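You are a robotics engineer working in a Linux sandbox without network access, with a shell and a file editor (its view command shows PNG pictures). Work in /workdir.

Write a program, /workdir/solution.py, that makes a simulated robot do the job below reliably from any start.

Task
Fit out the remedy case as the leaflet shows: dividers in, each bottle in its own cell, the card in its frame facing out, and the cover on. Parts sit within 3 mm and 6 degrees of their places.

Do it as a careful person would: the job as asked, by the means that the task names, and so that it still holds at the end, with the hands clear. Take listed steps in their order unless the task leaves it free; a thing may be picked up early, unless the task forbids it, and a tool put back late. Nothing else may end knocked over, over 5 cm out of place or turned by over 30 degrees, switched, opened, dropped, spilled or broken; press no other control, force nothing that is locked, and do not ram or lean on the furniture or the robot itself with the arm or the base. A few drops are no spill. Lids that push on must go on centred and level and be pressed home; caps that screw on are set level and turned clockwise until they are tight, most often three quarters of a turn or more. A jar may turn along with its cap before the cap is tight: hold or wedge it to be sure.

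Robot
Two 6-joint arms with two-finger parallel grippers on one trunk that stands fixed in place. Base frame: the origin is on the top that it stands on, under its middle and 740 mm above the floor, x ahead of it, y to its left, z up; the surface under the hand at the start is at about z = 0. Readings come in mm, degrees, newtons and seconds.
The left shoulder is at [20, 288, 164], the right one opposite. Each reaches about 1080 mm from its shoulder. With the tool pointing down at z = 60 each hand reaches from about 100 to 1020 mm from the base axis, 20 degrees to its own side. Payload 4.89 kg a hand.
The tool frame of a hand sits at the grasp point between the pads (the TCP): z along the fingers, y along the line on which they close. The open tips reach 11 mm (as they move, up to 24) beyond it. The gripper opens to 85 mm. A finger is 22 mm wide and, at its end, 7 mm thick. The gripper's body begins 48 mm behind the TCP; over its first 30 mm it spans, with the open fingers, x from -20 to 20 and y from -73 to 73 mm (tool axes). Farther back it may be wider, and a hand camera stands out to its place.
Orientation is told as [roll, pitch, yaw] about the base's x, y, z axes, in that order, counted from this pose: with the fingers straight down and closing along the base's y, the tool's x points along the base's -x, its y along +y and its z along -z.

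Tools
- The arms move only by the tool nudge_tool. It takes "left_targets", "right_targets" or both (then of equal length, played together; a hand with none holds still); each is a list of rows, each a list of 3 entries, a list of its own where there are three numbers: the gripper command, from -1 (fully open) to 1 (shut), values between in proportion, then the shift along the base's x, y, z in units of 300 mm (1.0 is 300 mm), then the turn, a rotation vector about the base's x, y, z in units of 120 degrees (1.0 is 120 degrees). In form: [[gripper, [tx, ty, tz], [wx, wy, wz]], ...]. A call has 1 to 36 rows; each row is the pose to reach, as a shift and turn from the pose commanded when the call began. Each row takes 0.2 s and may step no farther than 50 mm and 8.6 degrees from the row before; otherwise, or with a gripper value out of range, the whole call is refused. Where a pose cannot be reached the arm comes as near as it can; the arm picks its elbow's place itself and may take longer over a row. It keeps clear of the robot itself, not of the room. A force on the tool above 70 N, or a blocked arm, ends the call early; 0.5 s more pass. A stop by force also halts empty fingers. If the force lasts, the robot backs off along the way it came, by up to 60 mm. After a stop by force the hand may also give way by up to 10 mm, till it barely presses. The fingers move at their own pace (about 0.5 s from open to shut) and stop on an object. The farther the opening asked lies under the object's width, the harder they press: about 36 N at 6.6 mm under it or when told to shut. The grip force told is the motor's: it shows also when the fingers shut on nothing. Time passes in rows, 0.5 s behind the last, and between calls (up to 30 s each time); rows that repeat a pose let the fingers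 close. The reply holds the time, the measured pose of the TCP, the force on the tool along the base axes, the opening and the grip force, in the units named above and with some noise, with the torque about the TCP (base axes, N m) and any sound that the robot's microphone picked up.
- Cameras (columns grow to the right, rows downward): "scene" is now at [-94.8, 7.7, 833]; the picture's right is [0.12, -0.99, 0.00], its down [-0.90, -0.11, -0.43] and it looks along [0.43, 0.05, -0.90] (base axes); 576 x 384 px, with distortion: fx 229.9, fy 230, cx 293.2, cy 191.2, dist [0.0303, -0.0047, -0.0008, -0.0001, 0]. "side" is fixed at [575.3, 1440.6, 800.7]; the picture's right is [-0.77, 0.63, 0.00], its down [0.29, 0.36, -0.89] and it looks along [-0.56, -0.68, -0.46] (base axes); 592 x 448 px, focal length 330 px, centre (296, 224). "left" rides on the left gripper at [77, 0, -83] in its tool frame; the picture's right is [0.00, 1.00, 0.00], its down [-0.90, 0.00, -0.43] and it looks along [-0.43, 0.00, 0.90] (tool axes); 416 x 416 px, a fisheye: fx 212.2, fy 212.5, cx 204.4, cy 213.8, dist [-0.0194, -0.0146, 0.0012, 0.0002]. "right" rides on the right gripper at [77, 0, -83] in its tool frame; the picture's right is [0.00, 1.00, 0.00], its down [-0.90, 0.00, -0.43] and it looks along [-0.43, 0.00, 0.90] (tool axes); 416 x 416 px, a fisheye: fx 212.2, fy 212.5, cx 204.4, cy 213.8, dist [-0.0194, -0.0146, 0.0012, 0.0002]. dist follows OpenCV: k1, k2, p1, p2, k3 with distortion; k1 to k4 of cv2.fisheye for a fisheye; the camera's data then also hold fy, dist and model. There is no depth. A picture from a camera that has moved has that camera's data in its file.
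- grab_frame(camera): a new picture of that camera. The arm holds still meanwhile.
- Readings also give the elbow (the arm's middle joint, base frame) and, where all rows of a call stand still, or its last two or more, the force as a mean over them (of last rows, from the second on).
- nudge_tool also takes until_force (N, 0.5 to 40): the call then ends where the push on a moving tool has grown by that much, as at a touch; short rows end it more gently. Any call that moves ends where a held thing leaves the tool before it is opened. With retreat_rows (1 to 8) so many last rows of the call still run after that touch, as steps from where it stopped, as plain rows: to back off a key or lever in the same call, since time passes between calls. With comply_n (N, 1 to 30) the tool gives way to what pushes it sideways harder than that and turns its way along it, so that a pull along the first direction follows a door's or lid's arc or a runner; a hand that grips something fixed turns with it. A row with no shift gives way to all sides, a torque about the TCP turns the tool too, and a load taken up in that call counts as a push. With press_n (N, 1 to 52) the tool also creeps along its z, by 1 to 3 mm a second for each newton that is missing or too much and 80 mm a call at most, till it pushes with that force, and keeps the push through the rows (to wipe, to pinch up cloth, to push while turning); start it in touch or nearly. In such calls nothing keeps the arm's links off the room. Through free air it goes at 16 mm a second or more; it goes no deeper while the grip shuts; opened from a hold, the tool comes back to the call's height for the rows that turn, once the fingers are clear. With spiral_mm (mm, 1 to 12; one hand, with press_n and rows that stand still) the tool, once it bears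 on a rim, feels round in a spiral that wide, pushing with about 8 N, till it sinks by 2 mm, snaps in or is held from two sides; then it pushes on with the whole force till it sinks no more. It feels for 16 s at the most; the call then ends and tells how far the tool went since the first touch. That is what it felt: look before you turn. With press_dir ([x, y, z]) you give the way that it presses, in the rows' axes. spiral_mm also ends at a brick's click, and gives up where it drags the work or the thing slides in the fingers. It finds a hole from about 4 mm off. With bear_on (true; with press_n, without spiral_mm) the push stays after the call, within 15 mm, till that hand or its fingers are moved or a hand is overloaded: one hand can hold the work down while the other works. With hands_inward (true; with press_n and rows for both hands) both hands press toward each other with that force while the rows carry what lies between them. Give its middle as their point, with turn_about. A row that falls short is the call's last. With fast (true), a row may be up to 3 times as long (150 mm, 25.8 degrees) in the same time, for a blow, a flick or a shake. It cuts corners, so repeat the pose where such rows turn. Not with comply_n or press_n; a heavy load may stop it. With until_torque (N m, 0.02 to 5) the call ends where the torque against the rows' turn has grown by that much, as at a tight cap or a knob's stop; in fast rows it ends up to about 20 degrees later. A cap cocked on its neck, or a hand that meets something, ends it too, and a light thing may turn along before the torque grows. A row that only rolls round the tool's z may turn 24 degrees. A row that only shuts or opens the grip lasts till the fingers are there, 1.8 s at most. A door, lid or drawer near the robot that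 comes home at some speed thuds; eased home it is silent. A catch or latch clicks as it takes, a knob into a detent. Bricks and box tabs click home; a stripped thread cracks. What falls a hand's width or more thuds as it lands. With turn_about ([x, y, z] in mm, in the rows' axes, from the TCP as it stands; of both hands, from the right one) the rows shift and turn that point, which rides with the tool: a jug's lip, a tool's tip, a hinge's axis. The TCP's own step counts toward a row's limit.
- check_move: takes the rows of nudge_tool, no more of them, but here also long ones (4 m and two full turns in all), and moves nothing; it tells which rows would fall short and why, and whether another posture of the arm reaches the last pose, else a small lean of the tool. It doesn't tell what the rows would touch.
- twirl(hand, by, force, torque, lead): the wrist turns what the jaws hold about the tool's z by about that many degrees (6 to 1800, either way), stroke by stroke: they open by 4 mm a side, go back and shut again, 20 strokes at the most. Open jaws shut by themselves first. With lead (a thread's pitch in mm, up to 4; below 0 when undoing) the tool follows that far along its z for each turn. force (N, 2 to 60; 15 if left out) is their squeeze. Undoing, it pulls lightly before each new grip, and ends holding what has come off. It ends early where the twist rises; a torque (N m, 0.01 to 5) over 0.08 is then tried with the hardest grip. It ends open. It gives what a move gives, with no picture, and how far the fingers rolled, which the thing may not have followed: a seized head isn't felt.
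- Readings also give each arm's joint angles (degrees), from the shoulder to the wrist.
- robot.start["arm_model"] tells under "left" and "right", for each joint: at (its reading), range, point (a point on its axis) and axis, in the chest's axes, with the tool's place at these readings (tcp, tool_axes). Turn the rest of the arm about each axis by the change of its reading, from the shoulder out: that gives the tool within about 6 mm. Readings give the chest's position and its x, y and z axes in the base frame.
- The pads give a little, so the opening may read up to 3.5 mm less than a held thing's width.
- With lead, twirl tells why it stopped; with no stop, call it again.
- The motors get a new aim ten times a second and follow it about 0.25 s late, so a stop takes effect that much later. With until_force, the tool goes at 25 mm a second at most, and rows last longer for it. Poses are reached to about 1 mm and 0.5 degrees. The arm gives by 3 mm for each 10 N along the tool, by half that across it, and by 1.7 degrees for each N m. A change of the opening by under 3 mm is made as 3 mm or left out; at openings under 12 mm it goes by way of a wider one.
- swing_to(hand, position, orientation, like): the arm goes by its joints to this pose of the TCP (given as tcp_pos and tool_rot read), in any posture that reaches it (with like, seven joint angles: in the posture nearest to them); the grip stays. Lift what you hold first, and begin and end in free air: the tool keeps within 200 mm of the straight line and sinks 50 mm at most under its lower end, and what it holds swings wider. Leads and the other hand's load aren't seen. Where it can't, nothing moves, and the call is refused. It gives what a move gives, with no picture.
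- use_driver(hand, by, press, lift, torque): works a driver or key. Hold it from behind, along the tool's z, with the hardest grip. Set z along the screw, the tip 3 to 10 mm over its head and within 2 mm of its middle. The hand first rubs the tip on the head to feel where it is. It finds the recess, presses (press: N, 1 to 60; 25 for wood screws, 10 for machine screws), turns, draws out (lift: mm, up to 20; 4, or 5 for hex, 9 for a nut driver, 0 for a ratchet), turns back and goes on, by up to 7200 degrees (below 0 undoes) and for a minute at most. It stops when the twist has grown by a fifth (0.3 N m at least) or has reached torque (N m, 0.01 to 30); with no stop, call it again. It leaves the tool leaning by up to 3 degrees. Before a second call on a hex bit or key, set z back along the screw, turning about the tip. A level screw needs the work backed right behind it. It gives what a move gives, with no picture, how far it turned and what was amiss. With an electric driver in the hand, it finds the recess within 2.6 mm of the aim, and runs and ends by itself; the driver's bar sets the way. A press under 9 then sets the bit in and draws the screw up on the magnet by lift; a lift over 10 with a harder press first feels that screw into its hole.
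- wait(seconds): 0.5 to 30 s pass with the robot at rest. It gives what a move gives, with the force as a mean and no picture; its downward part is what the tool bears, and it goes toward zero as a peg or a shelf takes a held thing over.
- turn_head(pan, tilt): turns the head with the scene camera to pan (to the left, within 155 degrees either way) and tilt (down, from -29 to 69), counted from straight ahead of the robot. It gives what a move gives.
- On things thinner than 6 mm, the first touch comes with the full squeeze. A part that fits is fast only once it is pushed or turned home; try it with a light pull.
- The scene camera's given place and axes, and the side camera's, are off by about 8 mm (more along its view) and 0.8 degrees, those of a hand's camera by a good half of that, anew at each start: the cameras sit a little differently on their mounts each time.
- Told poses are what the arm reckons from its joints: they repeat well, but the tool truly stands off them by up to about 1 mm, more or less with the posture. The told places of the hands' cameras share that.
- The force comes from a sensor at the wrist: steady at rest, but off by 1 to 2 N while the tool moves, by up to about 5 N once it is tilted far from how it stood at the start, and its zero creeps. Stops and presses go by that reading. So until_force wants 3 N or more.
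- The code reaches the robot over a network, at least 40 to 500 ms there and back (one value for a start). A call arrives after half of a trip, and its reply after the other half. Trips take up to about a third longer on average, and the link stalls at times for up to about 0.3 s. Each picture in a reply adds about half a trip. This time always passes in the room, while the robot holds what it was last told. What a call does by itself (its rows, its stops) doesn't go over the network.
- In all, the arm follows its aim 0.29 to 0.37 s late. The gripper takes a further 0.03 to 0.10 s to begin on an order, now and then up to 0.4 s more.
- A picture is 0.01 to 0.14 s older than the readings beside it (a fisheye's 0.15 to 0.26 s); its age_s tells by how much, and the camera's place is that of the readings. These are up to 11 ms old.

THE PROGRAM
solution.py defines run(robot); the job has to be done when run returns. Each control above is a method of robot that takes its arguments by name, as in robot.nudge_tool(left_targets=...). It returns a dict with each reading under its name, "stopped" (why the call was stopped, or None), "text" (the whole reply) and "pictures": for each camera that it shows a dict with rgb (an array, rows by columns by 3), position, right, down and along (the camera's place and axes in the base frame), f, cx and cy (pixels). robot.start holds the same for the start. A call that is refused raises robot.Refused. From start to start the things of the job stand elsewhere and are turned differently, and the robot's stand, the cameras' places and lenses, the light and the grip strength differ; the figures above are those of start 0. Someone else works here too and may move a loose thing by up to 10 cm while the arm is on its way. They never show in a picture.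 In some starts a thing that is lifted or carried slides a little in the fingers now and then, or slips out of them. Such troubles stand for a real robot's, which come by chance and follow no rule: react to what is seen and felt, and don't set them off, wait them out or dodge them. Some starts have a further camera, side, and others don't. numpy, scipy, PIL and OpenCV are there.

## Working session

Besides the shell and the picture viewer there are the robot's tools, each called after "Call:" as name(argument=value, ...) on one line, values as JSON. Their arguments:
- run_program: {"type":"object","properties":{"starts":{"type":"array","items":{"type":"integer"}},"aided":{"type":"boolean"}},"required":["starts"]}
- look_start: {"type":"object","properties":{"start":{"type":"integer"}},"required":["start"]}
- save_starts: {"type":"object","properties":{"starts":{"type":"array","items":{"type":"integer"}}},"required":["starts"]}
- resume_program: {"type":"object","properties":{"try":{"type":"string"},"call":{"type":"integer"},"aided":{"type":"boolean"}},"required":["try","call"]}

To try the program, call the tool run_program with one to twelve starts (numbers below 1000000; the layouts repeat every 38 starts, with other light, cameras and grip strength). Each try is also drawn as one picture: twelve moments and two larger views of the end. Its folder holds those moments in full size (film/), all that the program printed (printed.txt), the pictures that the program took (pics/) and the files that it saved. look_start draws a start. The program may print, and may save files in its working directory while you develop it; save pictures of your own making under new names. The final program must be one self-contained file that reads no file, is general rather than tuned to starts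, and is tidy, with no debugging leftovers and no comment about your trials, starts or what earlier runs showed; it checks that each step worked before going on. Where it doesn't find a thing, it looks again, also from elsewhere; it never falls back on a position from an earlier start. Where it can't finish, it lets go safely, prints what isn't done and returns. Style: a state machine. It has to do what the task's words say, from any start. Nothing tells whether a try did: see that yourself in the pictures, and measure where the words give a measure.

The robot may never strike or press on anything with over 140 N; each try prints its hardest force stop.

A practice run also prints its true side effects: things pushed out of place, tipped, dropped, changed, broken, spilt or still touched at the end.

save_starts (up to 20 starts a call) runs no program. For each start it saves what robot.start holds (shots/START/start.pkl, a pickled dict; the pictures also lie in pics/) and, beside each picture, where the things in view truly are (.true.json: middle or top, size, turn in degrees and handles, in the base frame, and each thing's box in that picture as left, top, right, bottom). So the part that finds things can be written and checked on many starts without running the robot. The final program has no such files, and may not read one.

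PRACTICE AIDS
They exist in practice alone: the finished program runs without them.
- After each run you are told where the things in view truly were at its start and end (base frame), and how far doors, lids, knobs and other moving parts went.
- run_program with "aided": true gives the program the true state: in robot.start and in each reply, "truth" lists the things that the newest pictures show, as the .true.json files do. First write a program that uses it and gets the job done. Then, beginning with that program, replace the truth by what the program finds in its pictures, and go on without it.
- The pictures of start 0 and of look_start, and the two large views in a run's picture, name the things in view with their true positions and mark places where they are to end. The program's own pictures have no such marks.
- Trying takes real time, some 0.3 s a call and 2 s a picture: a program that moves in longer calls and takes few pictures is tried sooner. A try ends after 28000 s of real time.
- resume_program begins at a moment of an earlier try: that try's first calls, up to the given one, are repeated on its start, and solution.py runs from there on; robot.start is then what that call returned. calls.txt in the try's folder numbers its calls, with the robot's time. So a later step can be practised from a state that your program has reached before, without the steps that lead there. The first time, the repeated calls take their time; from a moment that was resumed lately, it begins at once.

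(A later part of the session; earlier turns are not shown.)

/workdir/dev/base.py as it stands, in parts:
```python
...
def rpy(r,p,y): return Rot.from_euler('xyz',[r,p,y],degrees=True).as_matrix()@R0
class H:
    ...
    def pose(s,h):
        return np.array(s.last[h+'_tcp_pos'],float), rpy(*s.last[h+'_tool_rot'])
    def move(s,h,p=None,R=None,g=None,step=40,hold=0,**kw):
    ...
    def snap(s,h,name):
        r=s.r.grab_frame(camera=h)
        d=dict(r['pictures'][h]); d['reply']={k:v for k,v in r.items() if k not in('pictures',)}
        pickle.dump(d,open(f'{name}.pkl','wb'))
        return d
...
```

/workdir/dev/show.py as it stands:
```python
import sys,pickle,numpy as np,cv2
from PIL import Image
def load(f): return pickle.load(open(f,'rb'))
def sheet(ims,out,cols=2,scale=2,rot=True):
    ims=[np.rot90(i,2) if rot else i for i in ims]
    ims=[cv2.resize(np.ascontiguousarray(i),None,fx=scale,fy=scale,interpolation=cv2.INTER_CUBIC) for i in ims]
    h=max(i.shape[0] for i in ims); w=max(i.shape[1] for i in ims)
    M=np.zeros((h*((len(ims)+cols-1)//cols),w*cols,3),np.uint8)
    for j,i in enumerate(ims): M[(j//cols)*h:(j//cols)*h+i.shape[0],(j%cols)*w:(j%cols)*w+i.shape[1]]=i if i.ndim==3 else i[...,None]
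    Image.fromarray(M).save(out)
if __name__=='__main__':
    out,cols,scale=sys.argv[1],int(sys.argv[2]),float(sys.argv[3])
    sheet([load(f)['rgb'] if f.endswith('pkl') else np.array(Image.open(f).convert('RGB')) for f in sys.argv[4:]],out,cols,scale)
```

View /workdir/v/a.png

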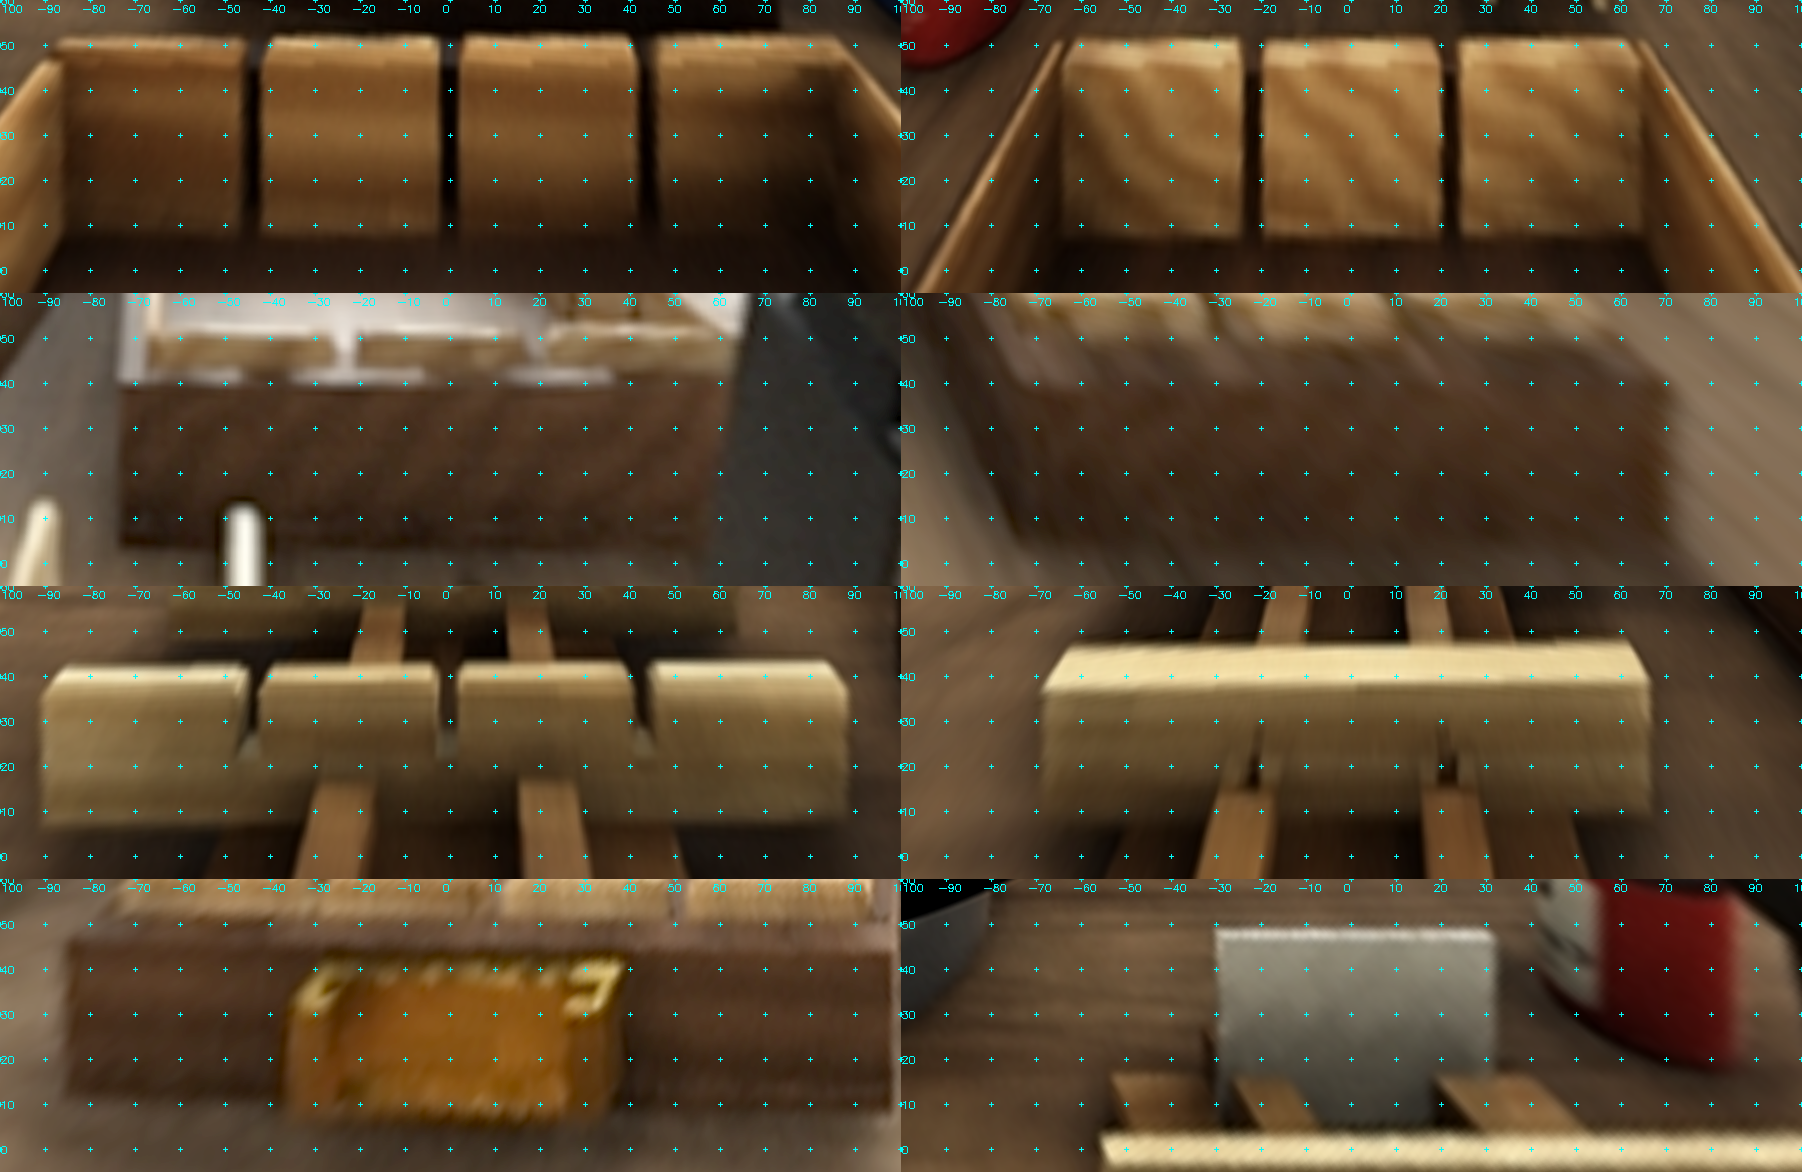

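View /workdir/v/b.png

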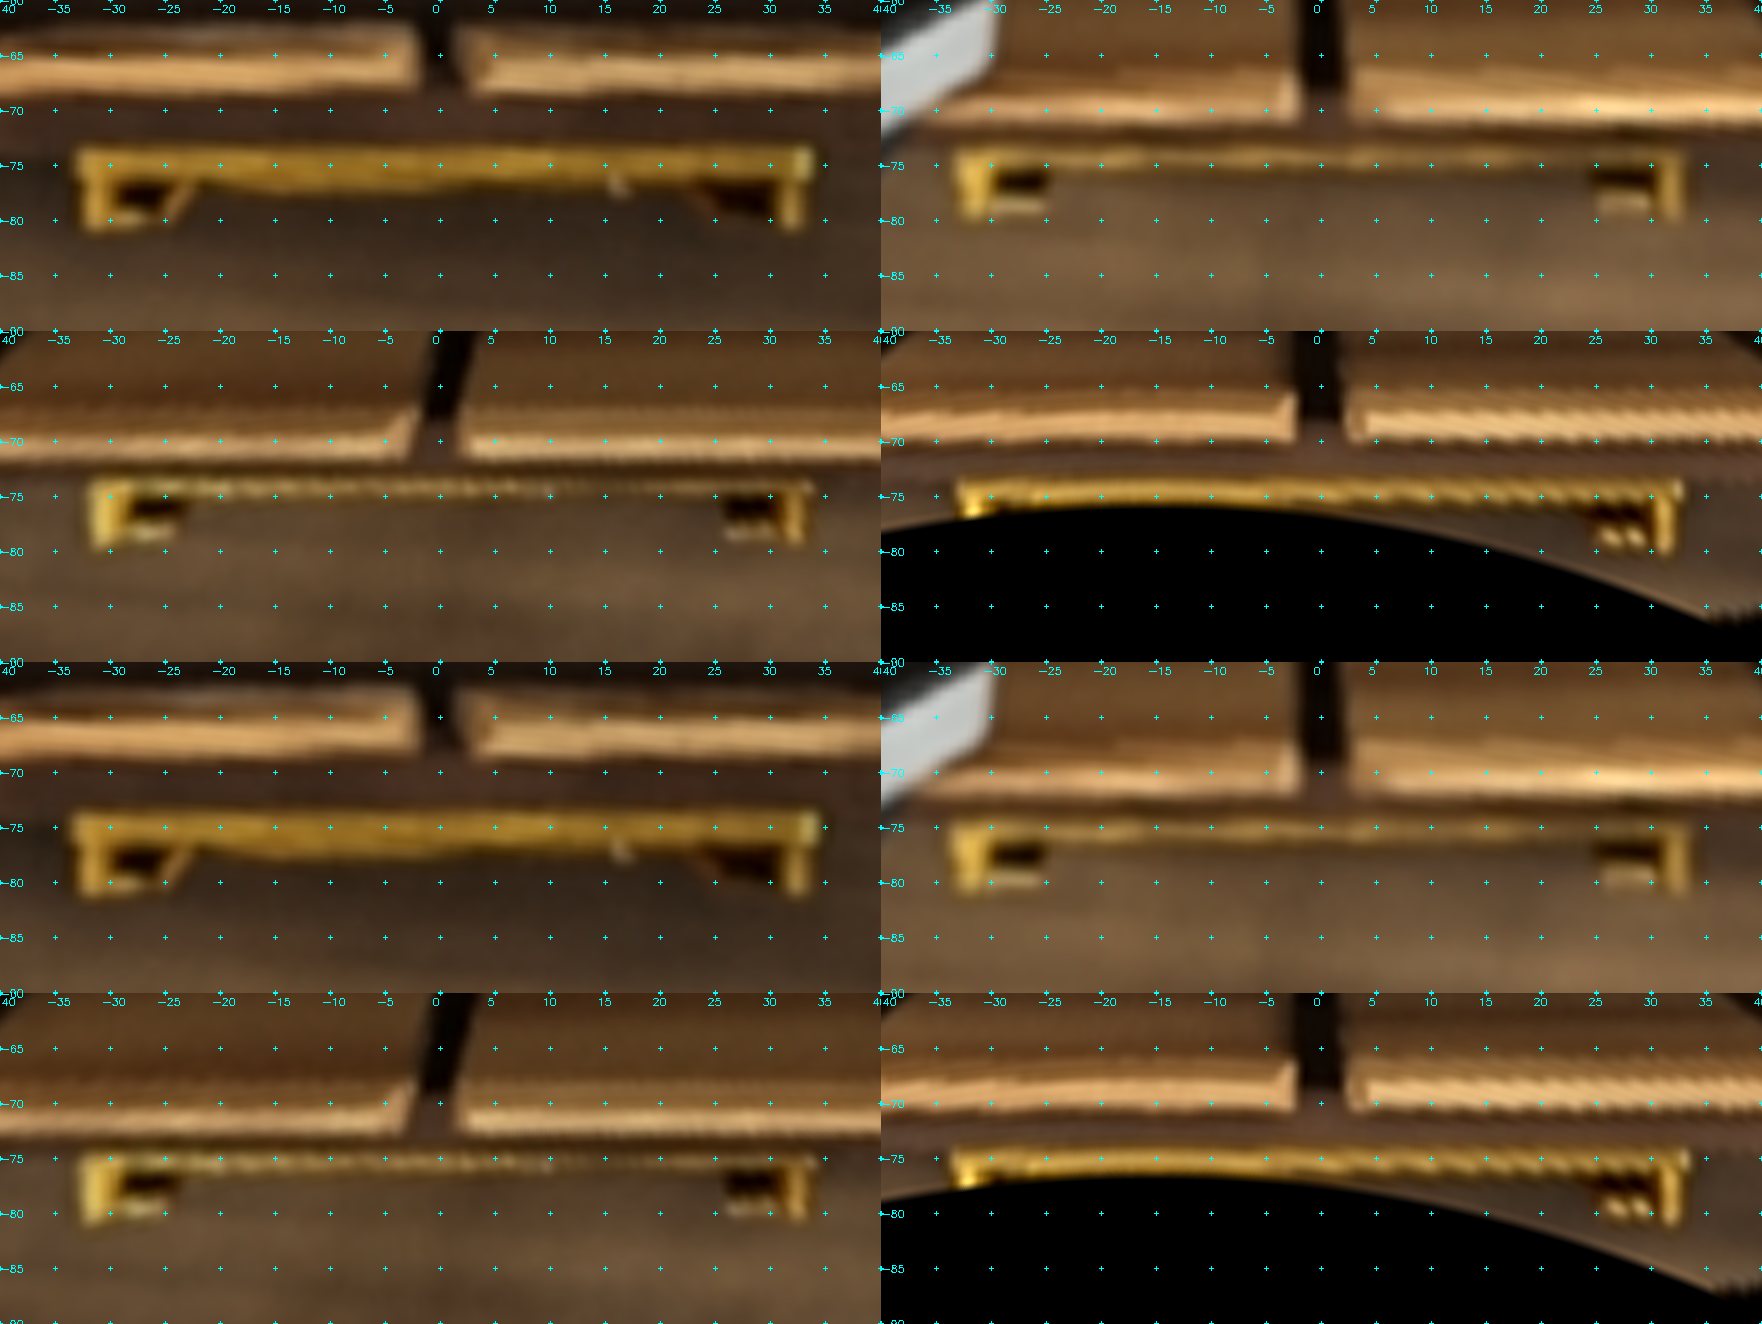

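```bash
cd /workdir; cat dev/base.py > solution.py; cat >> solution.py <<'EOF'
def row(g,d=(0,0,0),w=(0,0,0)): return [g,[x/300 for x in d],[x/120 for x in w]]
def run(robot):
    s=H(robot)
    r=robot.check_move(left_targets=[row(-1,(-200,100,0)),row(-1,(-390,150,-240))]); print(r)
    r=robot.check_move(left_targets=[row(-1,(-200,100,0),(0,0,90)),row(-1,(-390,150,-300),(0,0,90))]); print(r)
    r=robot.check_move(left_targets=[row(-1,(-200,100,0),(0,0,-90)),row(-1,(-390,150,-300),(0,0,-90))]); print(r)
    r=robot.check_move(left_targets=[row(-1,(-200,0,0),(0,0,-100)),row(-1,(-200,0,0),(0,0,-200)),row(-1,(-200,0,0),(0,0,-300))]); print(r)
    R=rpy(0,0,90)
    s.move('left',[335,280,120],R)
    for i in range(3): s.move('left')
    s.move('left',hold=10)
    for i in range(5): s.move('left',[335+0.2*(i+1),280,120])
    for i in range(5): s.move('left',[336-0.2*(i+1),280,120])
    for i in range(4): s.move('left',R=rpy(0,0,90+0.1*(i+1)))
    for i in range(4): s.move('left',R=rpy(0,0,90.4-0.1*(i+1)))
    for g in (0.,0.3,0.5,0.6,0.7,0.8,1,0.8,0.7,0.5):
        s.move('left',g=g); print(g,s.last['left_grip_force']); 
        if g in (0,0.5,1): s.snap('left',f'fing{int(g*10)}')
    s.move('left',[335,280,80]); s.snap('left','pre')
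    s.move('left',[335,280,48]); s.snap('left','at')
    r=s.move('left',g=1); print(r['text']); s.snap('left','shut')
    s.move('left',[335,280,110]); s.snap('left','up')
    s.move('left',[281,47,110],rpy(0,0,94)); s.snap('left','over')
    s.move('left',[281,47,96]); s.snap('left','over2')
    r=s.move('left',[281,47,50],until_force=5,step=5); print(r['text']); s.snap('left','in')
    s.move('left',hold=3)
EOF
```

```text
(no output)
```

Call:
run_program(starts=[0])

```text
start 0: the program ran to its end; ended at 57 s after 56 calls; force stops 0; side effects: case long1 is still touched; picture: runs/006_start0/film.png
truly, at the start (base frame, mm): walnut remedy case middle [257.0, 46.0, 24.0], turned -86.0 degrees; long divider middle [299.0, 280.0, 22.0], turned -90.0 degrees; long divider middle [335.0, 280.0, 22.0], turned -90.0 degrees; short divider middle [191.0, 279.0, 22.0], turned -90.0 degrees; short divider middle [227.0, 279.0, 22.0], turned -90.0 degrees; short divider middle [263.0, 280.0, 22.0], turned -90.0 degrees; yarrow dropper bottle middle [176.0, -314.0, 52.0], turned 82.0 degrees; arnica dropper bottle middle [269.0, -102.0, 52.0], turned -89.0 degrees; valerian dropper bottle middle [247.0, -320.0, 52.0], turned 103.0 degrees; nettle dropper bottle middle [476.0, -310.0, 52.0], turned 32.0 degrees; sage spray bottle middle [351.0, -317.0, 47.0], turned 90.0 degrees; chamomile spray bottle middle [106.0, 67.0, 47.0], turned 80.0 degrees; hawthorn spray bottle middle [109.0, -131.0, 47.0], turned 107.0 degrees; juniper spray bottle middle [392.0, -110.0, 47.0], turned -91.0 degrees; skullcap pill bottle middle [335.0, -108.0, 35.0], turned 81.0 degrees; fennel pill bottle middle [96.0, -238.0, 35.0], turned -179.0 degrees
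truly, at the end (base frame, mm): walnut remedy case middle [257.0, 46.0, 24.0], turned -86.0 degrees; long divider middle [299.0, 280.0, 22.0], turned -90.0 degrees; long divider middle [281.0, 47.0, 61.0], turned -86.0 degrees; short divider middle [191.0, 279.0, 22.0], turned -90.0 degrees; short divider middle [227.0, 279.0, 22.0], turned -90.0 degrees; short divider middle [263.0, 280.0, 22.0], turned -90.0 degrees; yarrow dropper bottle middle [176.0, -314.0, 52.0], turned 82.0 degrees; arnica dropper bottle middle [269.0, -102.0, 52.0], turned -89.0 degrees; valerian dropper bottle middle [247.0, -320.0, 52.0], turned 103.0 degrees; nettle dropper bottle middle [476.0, -310.0, 52.0], turned 32.0 degrees; sage spray bottle middle [351.0, -317.0, 47.0], turned 90.0 degrees; chamomile spray bottle middle [106.0, 67.0, 47.0], turned 80.0 degrees; hawthorn spray bottle middle [109.0, -131.0, 47.0], turned 107.0 degrees; juniper spray bottle middle [392.0, -110.0, 47.0], turned -91.0 degrees; skullcap pill bottle middle [335.0, -108.0, 35.0], turned 81.0 degrees; fennel pill bottle middle [96.0, -238.0, 35.0], turned -179.0 degrees
34.9, 279.4, 48.4] [0.2, -0.1, 89.9] [0.3, 0.1, 0.0] 3.9 47.9 []
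time_s: 47.9
left_tcp_pos: [334.9, 279.4, 48.4]
left_tool_rot: [0.2, -0.1, 89.9]
left_contact_force: [0.3, 0.1, 0.0]
left_mean force: [0.34, 0.14, -0.01]
left_wrist_torque: [-0.04, 0.05, 0.01]
left_grip_width: 3.9
left_grip_force: 32.8
left_joint angles: [1.4, -11.5, 0.0, 149.2, 137.5, 90.1, 91.4]
left_elbow: [-25.0, 414.9, 579.9]
right_tcp_pos: [477.6, -380.4, 301.2]
right_tool_rot: [-0.2, -0.2, 0.1]
right_contact_force: [-0.3, -0.1, 0.2]
right_mean force: [-0.16, -0.05, 0.18]
right_wrist_torque: [0.03, -0.05, 0.0]
right_grip_width: 85.1
right_grip_force: 0.0
right_joint angles: [-13.1, -12.7, 0.0, 107.9, 95.4, 90.1, -13.3]
right_elbow: [-29.9, -392.2, 579.0]
left joints allow a turn about the tool's z of: [260.0, -80.0]
chest position: [0.0, 0.1, 164.0]
chest axes: [[1.0, 0.0, 0.0], [0.0, 1.0, 0.0], [0.0, 0.0, 1.0]]
head pan, tilt: [6.8, 64.6]
left -> [335. 280. 110.] [334.5, 279.3, 110.0] [0.1, -0.1, 89.9] [0.3, -0.4, -1.2] 3.9 49.4 []
left -> [281.  47. 110.] [280.6, 47.2, 110.3] [0.3, -0.1, 93.9] [-0.3, 0.3, -0.3] 3.9 51.7 []
left -> [281.  47.  96.] [281.2, 46.9, 95.8] [0.3, -0.1, 93.9] [0.7, -0.4, -0.1] 3.9 53.1 []
STOP stopped in row 5 (left hand): the force on the tool changed by as much as was asked; the commanded pose now lies on the row's line, as far along as the tool got
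left -> [281.  47.  50.] [281.3, 46.9, 87.4] [0.2, 0.3, 93.8] [0.1, -0.6, -0.9] 3.9 55.0 []
time_s: 55.0
left_tcp_pos: [281.3, 46.9, 87.4]
left_tool_rot: [0.2, 0.3, 93.8]
left_contact_force: [0.1, -0.6, -0.9]
left_wrist_torque: [0.07, 0.02, -0.02]
left_grip_width: 3.9
left_grip_force: 32.2
left_joint angles: [41.1, 2.4, 0.0, 129.0, 131.4, 89.7, 134.9]
left_elbow: [69.0, 403.1, 588.8]
right_tcp_pos: [477.6, -380.4, 301.2]
right_tool_rot: [-0.1, -0.2, 0.1]
right_contact_force: [-0.3, 0.0, 0.3]
right_wrist_torque: [-0.01, -0.05, 0.0]
right_grip_width: 85.1
right_grip_force: 0.2
right_joint angles: [-13.2, -12.7, 0.0, 107.9, 95.4, 90.1, -13.3]
right_elbow: [-30.2, -391.8, 579.1]
left joints allow a turn about the tool's z of: [310.0, -40.0]
chest position: [0.0, 0.1, 164.0]
chest axes: [[1.0, 0.0, 0.0], [0.0, 1.0, 0.0], [0.0, 0.0, 1.0]]
head pan, tilt: [6.8, 64.6]
stopped in row 5 (left hand): the force on the tool changed by as much as was asked; the commanded pose now lies on the row's line, as far along as the tool got
left -> [281.3  46.9  87.4] [281.5, 46.8, 87.7] [0.2, 0.3, 93.8] [0.1, -0.5, -0.8] 3.9 57.0 []
```

```bash
cd /workdir; D=$(ls -d runs/*_start0 | tail -1); grep -v '^right_\|^chest\|^head\|elbow' $D/printed.txt | cut -c1-900;  python3 dev/show.py v/a.png 4 1.15 $D/{fing0,fing10,pre,at,shut,up,over2,in}.pkl
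```

```text
{'stopped': None, 'text': "left hand would fall short: row 2 (row 2: the arm would meet the robot's body; short by 44.0 mm and 0.0 degrees; no clear posture reaches the last pose from here; it does with the tool turned by [0.0, 30.0, 0.0] degrees about the base axes)", 'left hand would fall short': "row 2 (row 2: the arm would meet the robot's body; short by 44.0 mm and 0.0 degrees; no clear posture reaches the last pose from here; it does with the tool turned by [0.0, 30.0, 0.0] degrees about the base axes)", 'pictures': {}}
{'stopped': None, 'text': "left hand would fall short: row 2 (row 2: the arm would meet the robot's body; short by 98.0 mm and 0.0 degrees; no clear posture reaches the last pose from here; it does with the tool turned by [15.0, 0.0, 0.0] degrees about the base axes)", 'left hand would fall short': "row 2 (row 2: the arm would meet the robot's body; short by 98.0 mm and 0.0 degrees; no clear posture reaches the last pose from here; it does with the tool turned by [15.0, 0.0, 0.0] degrees about the base axes)", 'pictures': {}}
{'stopped': None, 'text': "left hand would fall short: row 2 (row 2: the arm would meet the robot's body; short by 97.0 mm and 0.0 degrees; no clear posture reaches the last pose from here; it does with the tool turned by [15.0, 0.0, 0.0] degrees about the base axes)", 'left hand would fall short': "row 2 (row 2: the arm would meet the robot's body; short by 97.0 mm and 0.0 degrees; no clear posture reaches the last pose from here; it does with the tool turned by [15.0, 0.0, 0.0] degrees about the base axes)", 'pictures': {}}
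{'stopped': None, 'text': 'left hand would fall short: row 3 (row 3: joint 6 at its end (1 is at the shoulder); short by 1.0 mm and 99.0 degrees; another posture of the arm reaches the last pose)', 'left hand would fall short': 'row 3 (row 3: joint 6 at its end (1 is at the shoulder); short by 1.0 mm and 99.0 degrees; another posture of the arm reaches the last pose)', 'pictures': {}}
left -> [335. 280. 120.] [335.6, 279.9, 120.5] [0.2, -0.1, 89.9] [0.0, -0.6, 0.4] 85.1 4.0 []
left -> [335. 280. 120.] [335.7, 279.8, 120.5] [0.2, -0.1, 89.9] [-0.2, -0.5, 0.2] 85.1 5.0 []
left -> [335. 280. 120.] [335.7, 279.8, 120.5] [0.2, -0.1, 89.9] [-0.2, -0.4, 0.5] 85.1 6.1 []
left -> [335. 280. 120.] [335.7, 279.8, 120.5] [0.2, -0.1, 89.9] [-0.1, -0.3, 0.3] 85.1 7.1 []
left -> [335. 280. 120.] [335.7, 279.8, 120.5] [0.2, -0.1, 89.9] [-0.1, -0.4, 0.3] 85.1 10.3 []
left -> [335.2 280.  120. ] [335.7, 279.8, 120.5] [0.2, -0.1, 89.9] [-0.1, -0.5, 0.3] 85.1 11.3 []
left -> [335.4 280.  120. ] [335.7, 279.8, 120.5] [0.2, -0.1, 89.9] [-0.2, -0.4, 0.3] 85.1 12.4 []
left -> [335.6 280.  120. ] [335.7, 279.8, 120.5] [0.2, -0.1, 89.9] [-0.3, -0.4, 0.5] 85.1 13.5 []
left -> [335.8 280.  120. ] [335.7, 279.8, 120.5] [0.2, -0.1, 89.9] [0.0, -0.4, 0.4] 85.1 14.6 []
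left -> [336. 280. 120.] [335.7, 279.8, 120.5] [0.2, -0.1, 89.9] [-0.2, -0.5, 0.3] 85.1 15.6 []
left -> [335.8 280.  120. ] [335.7, 279.8, 120.5] [0.2, -0.1, 89.9] [-0.2, -0.4, 0.3] 85.1 16.7 []
left -> [335.6 280.  120. ] [335.7, 279.8, 120.5] [0.2, -0.1, 89.9] [-0.2, -0.4, 0.4] 85.1 17.8 []
left -> [335.4 280.  120. ] [335.7, 279.8, 120.5] [0.2, -0.1, 89.9] [-0.1, -0.4, 0.5] 85.1 18.9 []
left -> [335.2 280.  120. ] [335.7, 279.8, 120.5] [0.2, -0.1, 89.9] [-0.2, -0.3, 0.4] 85.1 20.0 []
left -> [335. 280. 120.] [335.7, 279.8, 120.5] [0.2, -0.1, 89.9] [-0.1, -0.4, 0.2] 85.1 21.0 []
left -> [335. 280. 120.] [335.7, 279.8, 120.5] [0.2, -0.1, 89.9] [-0.1, -0.5, 0.3] 85.1 22.2 []
left -> [335. 280. 120.] [335.7, 279.8, 120.5] [0.2, -0.1, 89.9] [0.0, -0.3, 0.4] 85.1 23.2 []
left -> [335. 280. 120.] [335.7, 279.8, 120.5] [0.2, -0.1, 90.4] [0.2, -0.5, 0.3] 85.1 24.3 []
left -> [335. 280. 120.] [335.7, 279.8, 120.5] [0.2, -0.1, 90.4] [0.2, -0.4, 0.4] 85.1 25.4 []
left -> [335. 280. 120.] [335.7, 279.8, 120.5] [0.2, -0.1, 90.4] [0.1, -0.5, 0.3] 85.1 26.5 []
left -> [335. 280. 120.] [335.7, 279.8, 120.5] [0.2, -0.1, 90.4] [0.1, -0.3, 0.3] 85.1 27.5 []
left -> [335. 280. 120.] [335.7, 279.8, 120.5] [0.2, -0.1, 89.9] [-0.2, -0.2, 0.1] 85.1 28.6 []
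left -> [335. 280. 120.] [335.7, 279.8, 120.5] [0.2, -0.1, 89.9] [-0.2, -0.2, 0.0] 85.1 29.7 []
left -> [335. 280. 120.] [335.7, 279.8, 120.4] [0.2, -0.1, 89.9] [-0.1, -0.4, 0.2] 42.8 31.6 []
0.0 0.1
left -> [335. 280. 120.] [335.7, 279.8, 120.4] [0.2, -0.1, 89.9] [-0.1, -0.2, 0.0] 29.9 33.2 []
0.3 0.0
left -> [335. 280. 120.] [335.7, 279.8, 120.4] [0.2, -0.1, 89.9] [0.1, -0.3, 0.2] 20.7 34.4 []
0.5 0.1
left -> [335. 280. 120.] [335.7, 279.8, 120.3] [0.2, -0.1, 89.9] [-0.2, -0.2, 0.0] 16.8 35.8 []
0.6 0.1
left -> [335. 280. 120.] [335.7, 279.8, 120.3] [0.2, -0.1, 89.9] [0.0, -0.1, 0.0] 12.9 37.0 []
0.7 0.1
left -> [335. 280. 120.] [335.7, 279.8, 120.3] [0.2, -0.1, 89.9] [0.0, -0.3, -0.1] 8.1 38.3 []
0.8 0.1
left -> [335. 280. 120.] [335.7, 279.8, 120.2] [0.2, -0.1, 89.9] [0.0, -0.4, 0.0] 0.0 39.5 []
1 28.3
left -> [335. 280. 120.] [335.7, 279.8, 120.2] [0.2, -0.1, 89.9] [-0.1, -0.1, 0.0] 8.1 41.3 []
0.8 0.1
left -> [335. 280. 120.] [335.7, 279.8, 120.2] [0.2, -0.1, 89.9] [0.1, -0.3, 0.1] 12.9 42.6 []
0.7 0.0
left -> [335. 280. 120.] [335.7, 279.8, 120.2] [0.2, -0.1, 89.9] [0.0, -0.2, 0.1] 20.7 43.7 []
0.5 0.0
left -> [335. 280.  80.] [335.6, 279.4, 80.6] [0.2, -0.1, 89.9] [-0.3, -0.4, 0.3] 20.7 45.0 []
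left -> [335. 280.  48.] [335.0, 279.3, 48.7] [0.2, -0.1, 89.9] [0.5, 0.2, -0.1] 20.7 46.4 []
left -> [335. 280.  48.] [334.9, 279.4, 48.4] [0.2, -0.1, 89.9] [0.3, 0.1, 0.0] 3.9 47.9 []
time_s: 47.9
left_tcp_pos: [334.9, 279.4, 48.4]
left_tool_rot: [0.2, -0.1, 89.9]
left_contact_force: [0.3, 0.1, 0.0]
left_mean force: [0.34, 0.14, -0.01]
left_wrist_torque: [-0.04, 0.05, 0.01]
left_grip_width: 3.9
left_grip_force: 32.8
left_joint angles: [1.4, -11.5, 0.0, 149.2, 137.5, 90.1, 91.4]
left joints allow a turn about the tool's z of: [260.0, -80.0]
left -> [335. 280. 110.] [334.5, 279.3, 110.0] [0.1, -0.1, 89.9] [0.3, -0.4, -1.2] 3.9 49.4 []
left -> [281.  47. 110.] [280.6, 47.2, 110.3] [0.3, -0.1, 93.9] [-0.3, 0.3, -0.3] 3.9 51.7 []
left -> [281.  47.  96.] [281.2, 46.9, 95.8] [0.3, -0.1, 93.9] [0.7, -0.4, -0.1] 3.9 53.1 []
STOP stopped in row 5 (left hand): the force on the tool changed by as much as was asked; the commanded pose now lies on the row's line, as far along as the tool got
left -> [281.  47.  50.] [281.3, 46.9, 87.4] [0.2, 0.3, 93.8] [0.1, -0.6, -0.9] 3.9 55.0 []
time_s: 55.0
left_tcp_pos: [281.3, 46.9, 87.4]
left_tool_rot: [0.2, 0.3, 93.8]
left_contact_force: [0.1, -0.6, -0.9]
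left_wrist_torque: [0.07, 0.02, -0.02]
left_grip_width: 3.9
left_grip_force: 32.2
left_joint angles: [41.1, 2.4, 0.0, 129.0, 131.4, 89.7, 134.9]
left joints allow a turn about the tool's z of: [310.0, -40.0]
stopped in row 5 (left hand): the force on the tool changed by as much as was asked; the commanded pose now lies on the row's line, as far along as the tool got
left -> [281.3  46.9  87.4] [281.5, 46.8, 87.7] [0.2, 0.3, 93.8] [0.1, -0.5, -0.8] 3.9 57.0 []
```

View /workdir/v/a.png

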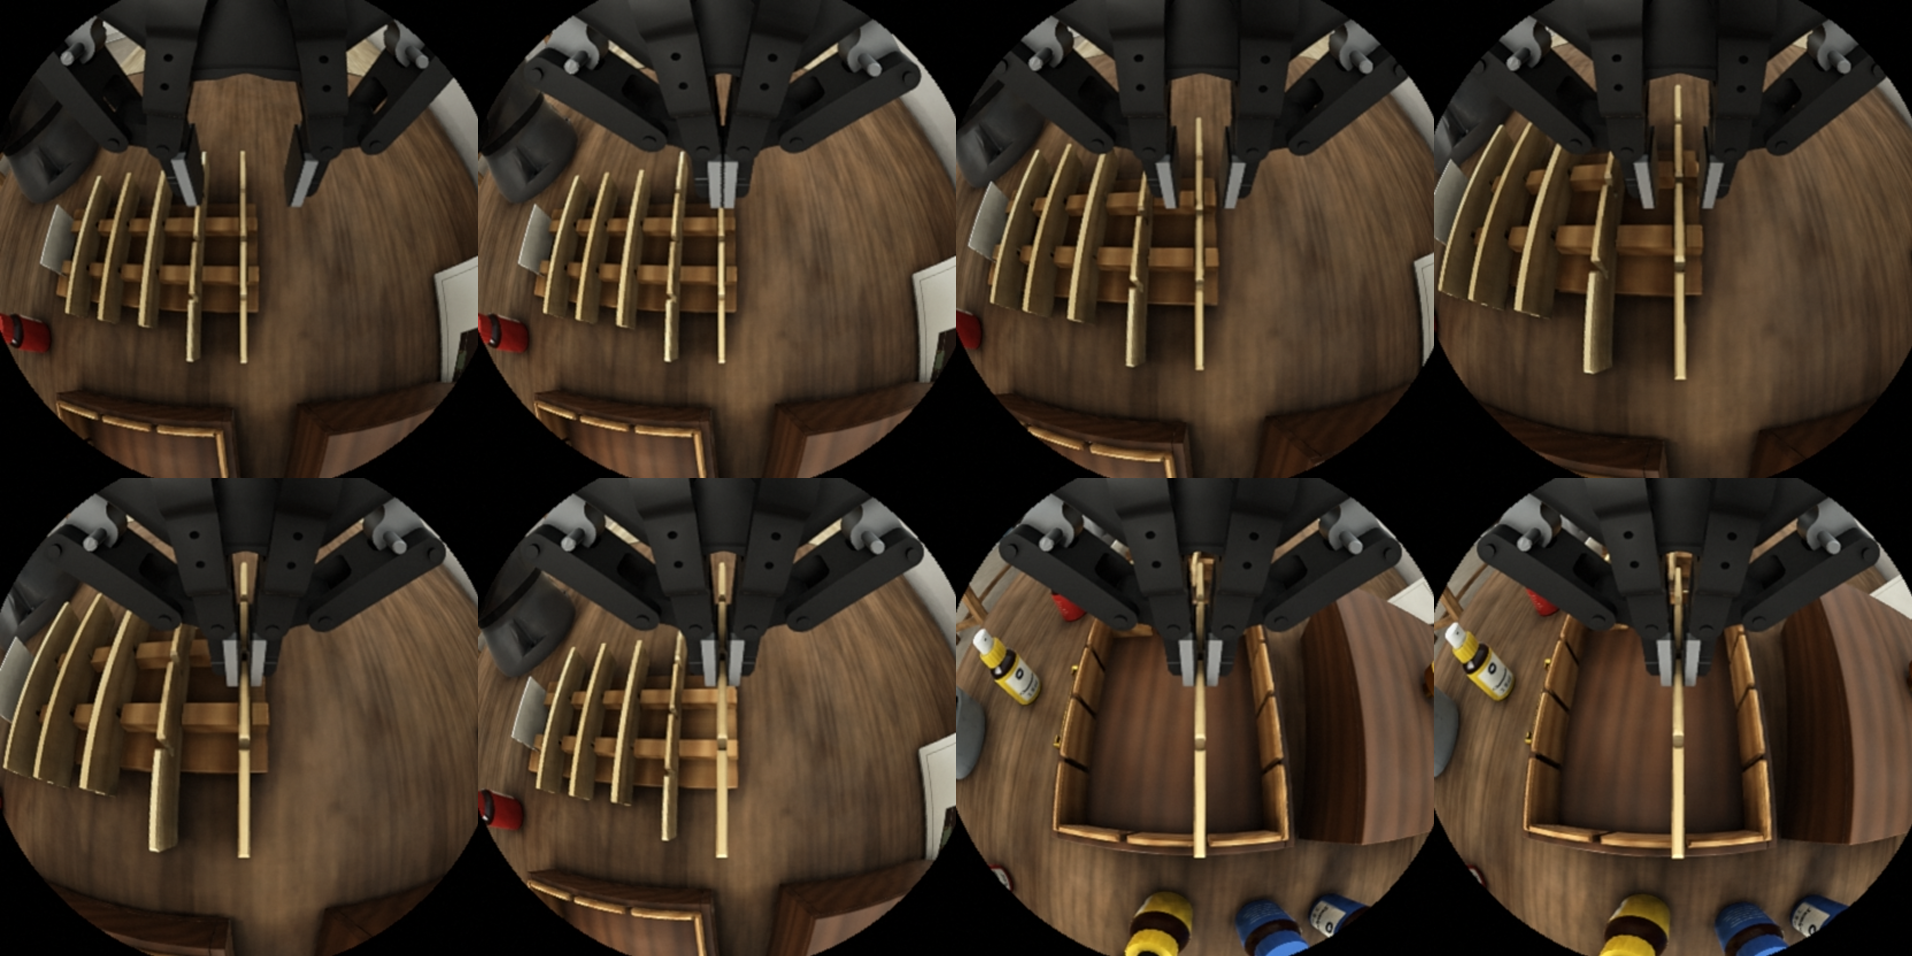

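```bash
cd /workdir; sed -e "s/^        print(h,'->'.*$/        if s.verb: print(h[0],np.round(p,1),'e',np.round(s.pose(h)[0]-p,1),np.round(Rot.from_matrix(s.pose(h)[1]@R.T).as_rotvec(degrees=True),2))/" -e "s/s.n=0/s.n=0; s.verb=True/" -i dev/base.py; cat dev/base.py > solution.py; cat >> solution.py <<'EOF'
def run(robot):
    s=H(robot); s.verb=False
    R=rpy(0,0,90); p=np.array([280,50,150.])
    s.move('left',p,R)
    def seq(name,poses,**kw):
        out=[]
        for q,Q in poses:
            s.move('left',q,Q,**kw); P=s.pose('left')
            out.append(np.r_[P[0]-q,Rot.from_matrix(P[1]@Q.T).as_rotvec(degrees=True)])
        print(name); print(np.round(np.array(out).T,1))
    np.set_printoptions(linewidth=250,suppress=True)
    seq('x',[(p+[0.25*i,0,0],R) for i in list(range(0,14))+list(range(12,-1,-1))])
    seq('y',[(p+[0,0.25*i,0],R) for i in list(range(0,14))+list(range(12,-1,-1))])
    seq('yaw',[(p,rpy(0,0,90+0.15*i)) for i in list(range(0,12))+list(range(10,-1,-1))])
    seq('z',[(p+[0,0,-3*i],R) for i in list(range(0,12))+list(range(10,-1,-1))])
    seq('updown',[(p+[0,0,10*(i%2)],R) for i in range(12)])
    seq('updown slow',[(p+[0,0,10*(i%2)],R) for i in range(12)],step=2)
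    seq('updown force',[(p+[0,0,10*(i%2)],R) for i in range(12)],step=2,until_force=5)
    seq('updown + x',[(p+[0.2*(i//2),0,10*(i%2)],R) for i in range(24)])
EOF
```

```text
(no output)
```

Call:
run_program(starts=[0])

```text
start 0: the program ran to its end; ended at 195 s after 161 calls; force stops 0; side effects: none; picture: runs/007_start0/film.png
truly, at the start (base frame, mm): walnut remedy case middle [257.0, 46.0, 24.0], turned -86.0 degrees; long divider middle [299.0, 280.0, 22.0], turned -90.0 degrees; long divider middle [335.0, 280.0, 22.0], turned -90.0 degrees; short divider middle [191.0, 279.0, 22.0], turned -90.0 degrees; short divider middle [227.0, 279.0, 22.0], turned -90.0 degrees; short divider middle [263.0, 280.0, 22.0], turned -90.0 degrees; yarrow dropper bottle middle [176.0, -314.0, 52.0], turned 82.0 degrees; arnica dropper bottle middle [269.0, -102.0, 52.0], turned -89.0 degrees; valerian dropper bottle middle [247.0, -320.0, 52.0], turned 103.0 degrees; nettle dropper bottle middle [476.0, -310.0, 52.0], turned 32.0 degrees; sage spray bottle middle [351.0, -317.0, 47.0], turned 90.0 degrees; chamomile spray bottle middle [106.0, 67.0, 47.0], turned 80.0 degrees; hawthorn spray bottle middle [109.0, -131.0, 47.0], turned 107.0 degrees; juniper spray bottle middle [392.0, -110.0, 47.0], turned -91.0 degrees; skullcap pill bottle middle [335.0, -108.0, 35.0], turned 81.0 degrees; fennel pill bottle middle [96.0, -238.0, 35.0], turned -179.0 degrees
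truly, at the end (base frame, mm): walnut remedy case middle [257.0, 46.0, 24.0], turned -86.0 degrees; long divider middle [299.0, 280.0, 22.0], turned -90.0 degrees; long divider middle [335.0, 280.0, 22.0], turned -90.0 degrees; short divider middle [191.0, 279.0, 22.0], turned -90.0 degrees; short divider middle [227.0, 279.0, 22.0], turned -90.0 degrees; short divider middle [263.0, 280.0, 22.0], turned -90.0 degrees; yarrow dropper bottle middle [176.0, -314.0, 52.0], turned 82.0 degrees; arnica dropper bottle middle [269.0, -102.0, 52.0], turned -89.0 degrees; valerian dropper bottle middle [247.0, -320.0, 52.0], turned 103.0 degrees; nettle dropper bottle middle [476.0, -310.0, 52.0], turned 32.0 degrees; sage spray bottle middle [351.0, -317.0, 47.0], turned 90.0 degrees; chamomile spray bottle middle [106.0, 67.0, 47.0], turned 80.0 degrees; hawthorn spray bottle middle [109.0, -131.0, 47.0], turned 107.0 degrees; juniper spray bottle middle [392.0, -110.0, 47.0], turned -91.0 degrees; skullcap pill bottle middle [335.0, -108.0, 35.0], turned 81.0 degrees; fennel pill bottle middle [96.0, -238.0, 35.0], turned -179.0 degrees
2  0.3  0.2  0.4  0.1 -0.1 -0.1 -0.2  0.   0.  -0.1  0.  -0.1  0.   0.1  0.  -0.1  0.  -0.1 -0.1  0.   0.1]
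 [ 0.   0.1 -0.1  0.  -0.1 -0.3  0.2  0.  -0.1 -0.1  0.3  0.   0.1  0.1  0.1  0.2  0.2  0.   0.2  0.1  0.   0.3  0.3]
 [-0.1 -0.1 -0.1 -0.1 -0.1 -0.1 -0.1 -0.1 -0.1 -0.1 -0.1 -0.1 -0.1 -0.1 -0.1 -0.1 -0.1 -0.1 -0.1 -0.1 -0.1 -0.1 -0.1]
 [-0.1 -0.1 -0.1 -0.1 -0.1 -0.1 -0.1 -0.1 -0.1 -0.1 -0.1 -0.1 -0.1 -0.1 -0.1 -0.1 -0.1 -0.1 -0.1 -0.1 -0.1 -0.1 -0.1]
 [ 0.1  0.1  0.1  0.1  0.1  0.1  0.1  0.1  0.1  0.1  0.1  0.1  0.1  0.1  0.1  0.1  0.1  0.1  0.1  0.1  0.1  0.1  0.1]]
updown
[[ 0.  -0.2 -0.2 -0.1 -0.2 -0.3 -0.3 -0.3 -0.1  0.  -0.2 -0.3]
 [ 0.1  0.   0.1  0.1 -0.2  0.   0.   0.   0.1 -0.1  0.  -0.2]
 [ 0.3 -0.2  0.2  0.2  0.4 -0.3  0.8  0.1 -0.1 -0.2  0.5 -0.1]
 [-0.1 -0.1 -0.1 -0.1 -0.1 -0.1 -0.1 -0.1 -0.1 -0.1 -0.1 -0.1]
 [-0.1 -0.1 -0.1 -0.1 -0.1 -0.1 -0.1 -0.1 -0.1 -0.1 -0.1 -0.1]
 [ 0.1  0.1  0.1  0.1  0.1  0.1  0.1  0.1  0.1  0.1  0.1  0.1]]
updown slow
[[-0.3  0.4  0.4  0.2  0.4  0.2 -0.1 -0.3 -0.4  0.4  0.3  0.1]
 [-0.1 -0.4 -0.4 -0.2  0.  -0.3  0.   0.2 -0.3  0.   0.   0.2]
 [ 0.2  0.3  0.1  0.1  0.  -0.1  0.2  0.2 -0.2 -0.2  0.5  0.1]
 [-0.1 -0.1 -0.1 -0.1 -0.1 -0.1 -0.1 -0.1 -0.1 -0.1 -0.1 -0.1]
 [-0.1 -0.1 -0.1 -0.1 -0.1 -0.1 -0.1 -0.1 -0.1 -0.1 -0.1 -0.1]
 [ 0.1  0.1  0.1  0.1  0.1  0.1  0.1  0.1  0.1  0.1  0.1  0.1]]
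updown force
[[ 0.  -0.1 -0.1 -0.1  0.3  0.2  0.  -0.2 -0.1 -0.3  0.4  0.3]
 [-0.1  0.   0.4 -0.5 -0.3 -0.4 -0.1  0.1  0.   0.  -0.5 -0.4]
 [ 0.   0.3  0.2 -0.1  0.   0.1  0.1  0.2  0.3 -0.2 -0.1 -0.3]
 [-0.1 -0.1 -0.1 -0.1 -0.1 -0.1 -0.1 -0.1 -0.1 -0.1 -0.1 -0.1]
 [-0.1 -0.1 -0.1 -0.1 -0.1 -0.1 -0.1 -0.1 -0.1 -0.1 -0.1 -0.1]
 [ 0.1  0.1  0.1  0.1  0.1  0.1  0.1  0.1  0.1  0.1  0.1  0.1]]
updown + x
[[ 0.1  0.  -0.2 -0.1 -0.3 -0.5 -0.1 -0.1 -0.4 -0.3  0.5  0.5  0.1  0.3 -0.2  0.  -0.3 -0.2  0.1  0.1 -0.4 -0.3 -0.3 -0.6]
 [-0.3 -0.1 -0.5 -0.1 -0.1  0.   0.2  0.2  0.2  0.   0.3  0.4  0.4  0.2 -0.5 -0.6 -0.7 -0.6 -0.4 -0.3 -0.3 -0.3 -0.2 -0.2]
 [ 0.2 -0.4  0.2  0.5  0.7 -0.2  0.1 -0.2  0.1 -0.1  0.7 -0.1  0.2 -0.1  0.3  0.3  0.1  0.4  0.   0.2  0.3  0.4  0.   0.3]
 [-0.1 -0.1 -0.1 -0.2 -0.1 -0.1 -0.1 -0.1 -0.1 -0.1 -0.1 -0.1 -0.1 -0.1 -0.1 -0.2 -0.1 -0.2 -0.1 -0.2 -0.1 -0.2 -0.1 -0.2]
 [-0.1 -0.1 -0.1 -0.1 -0.1 -0.1 -0.1 -0.1 -0.1 -0.1 -0.1 -0.1 -0.1 -0.1 -0.1 -0.1 -0.1 -0.1 -0.1 -0.1 -0.1 -0.1 -0.1 -0.1]
 [ 0.1  0.1  0.1  0.1  0.1  0.1  0.1  0.1  0.1  0.1  0.1  0.1  0.1  0.1  0.1  0.1  0.1  0.1  0.1  0.1  0.1  0.1  0.1  0.1]]
```

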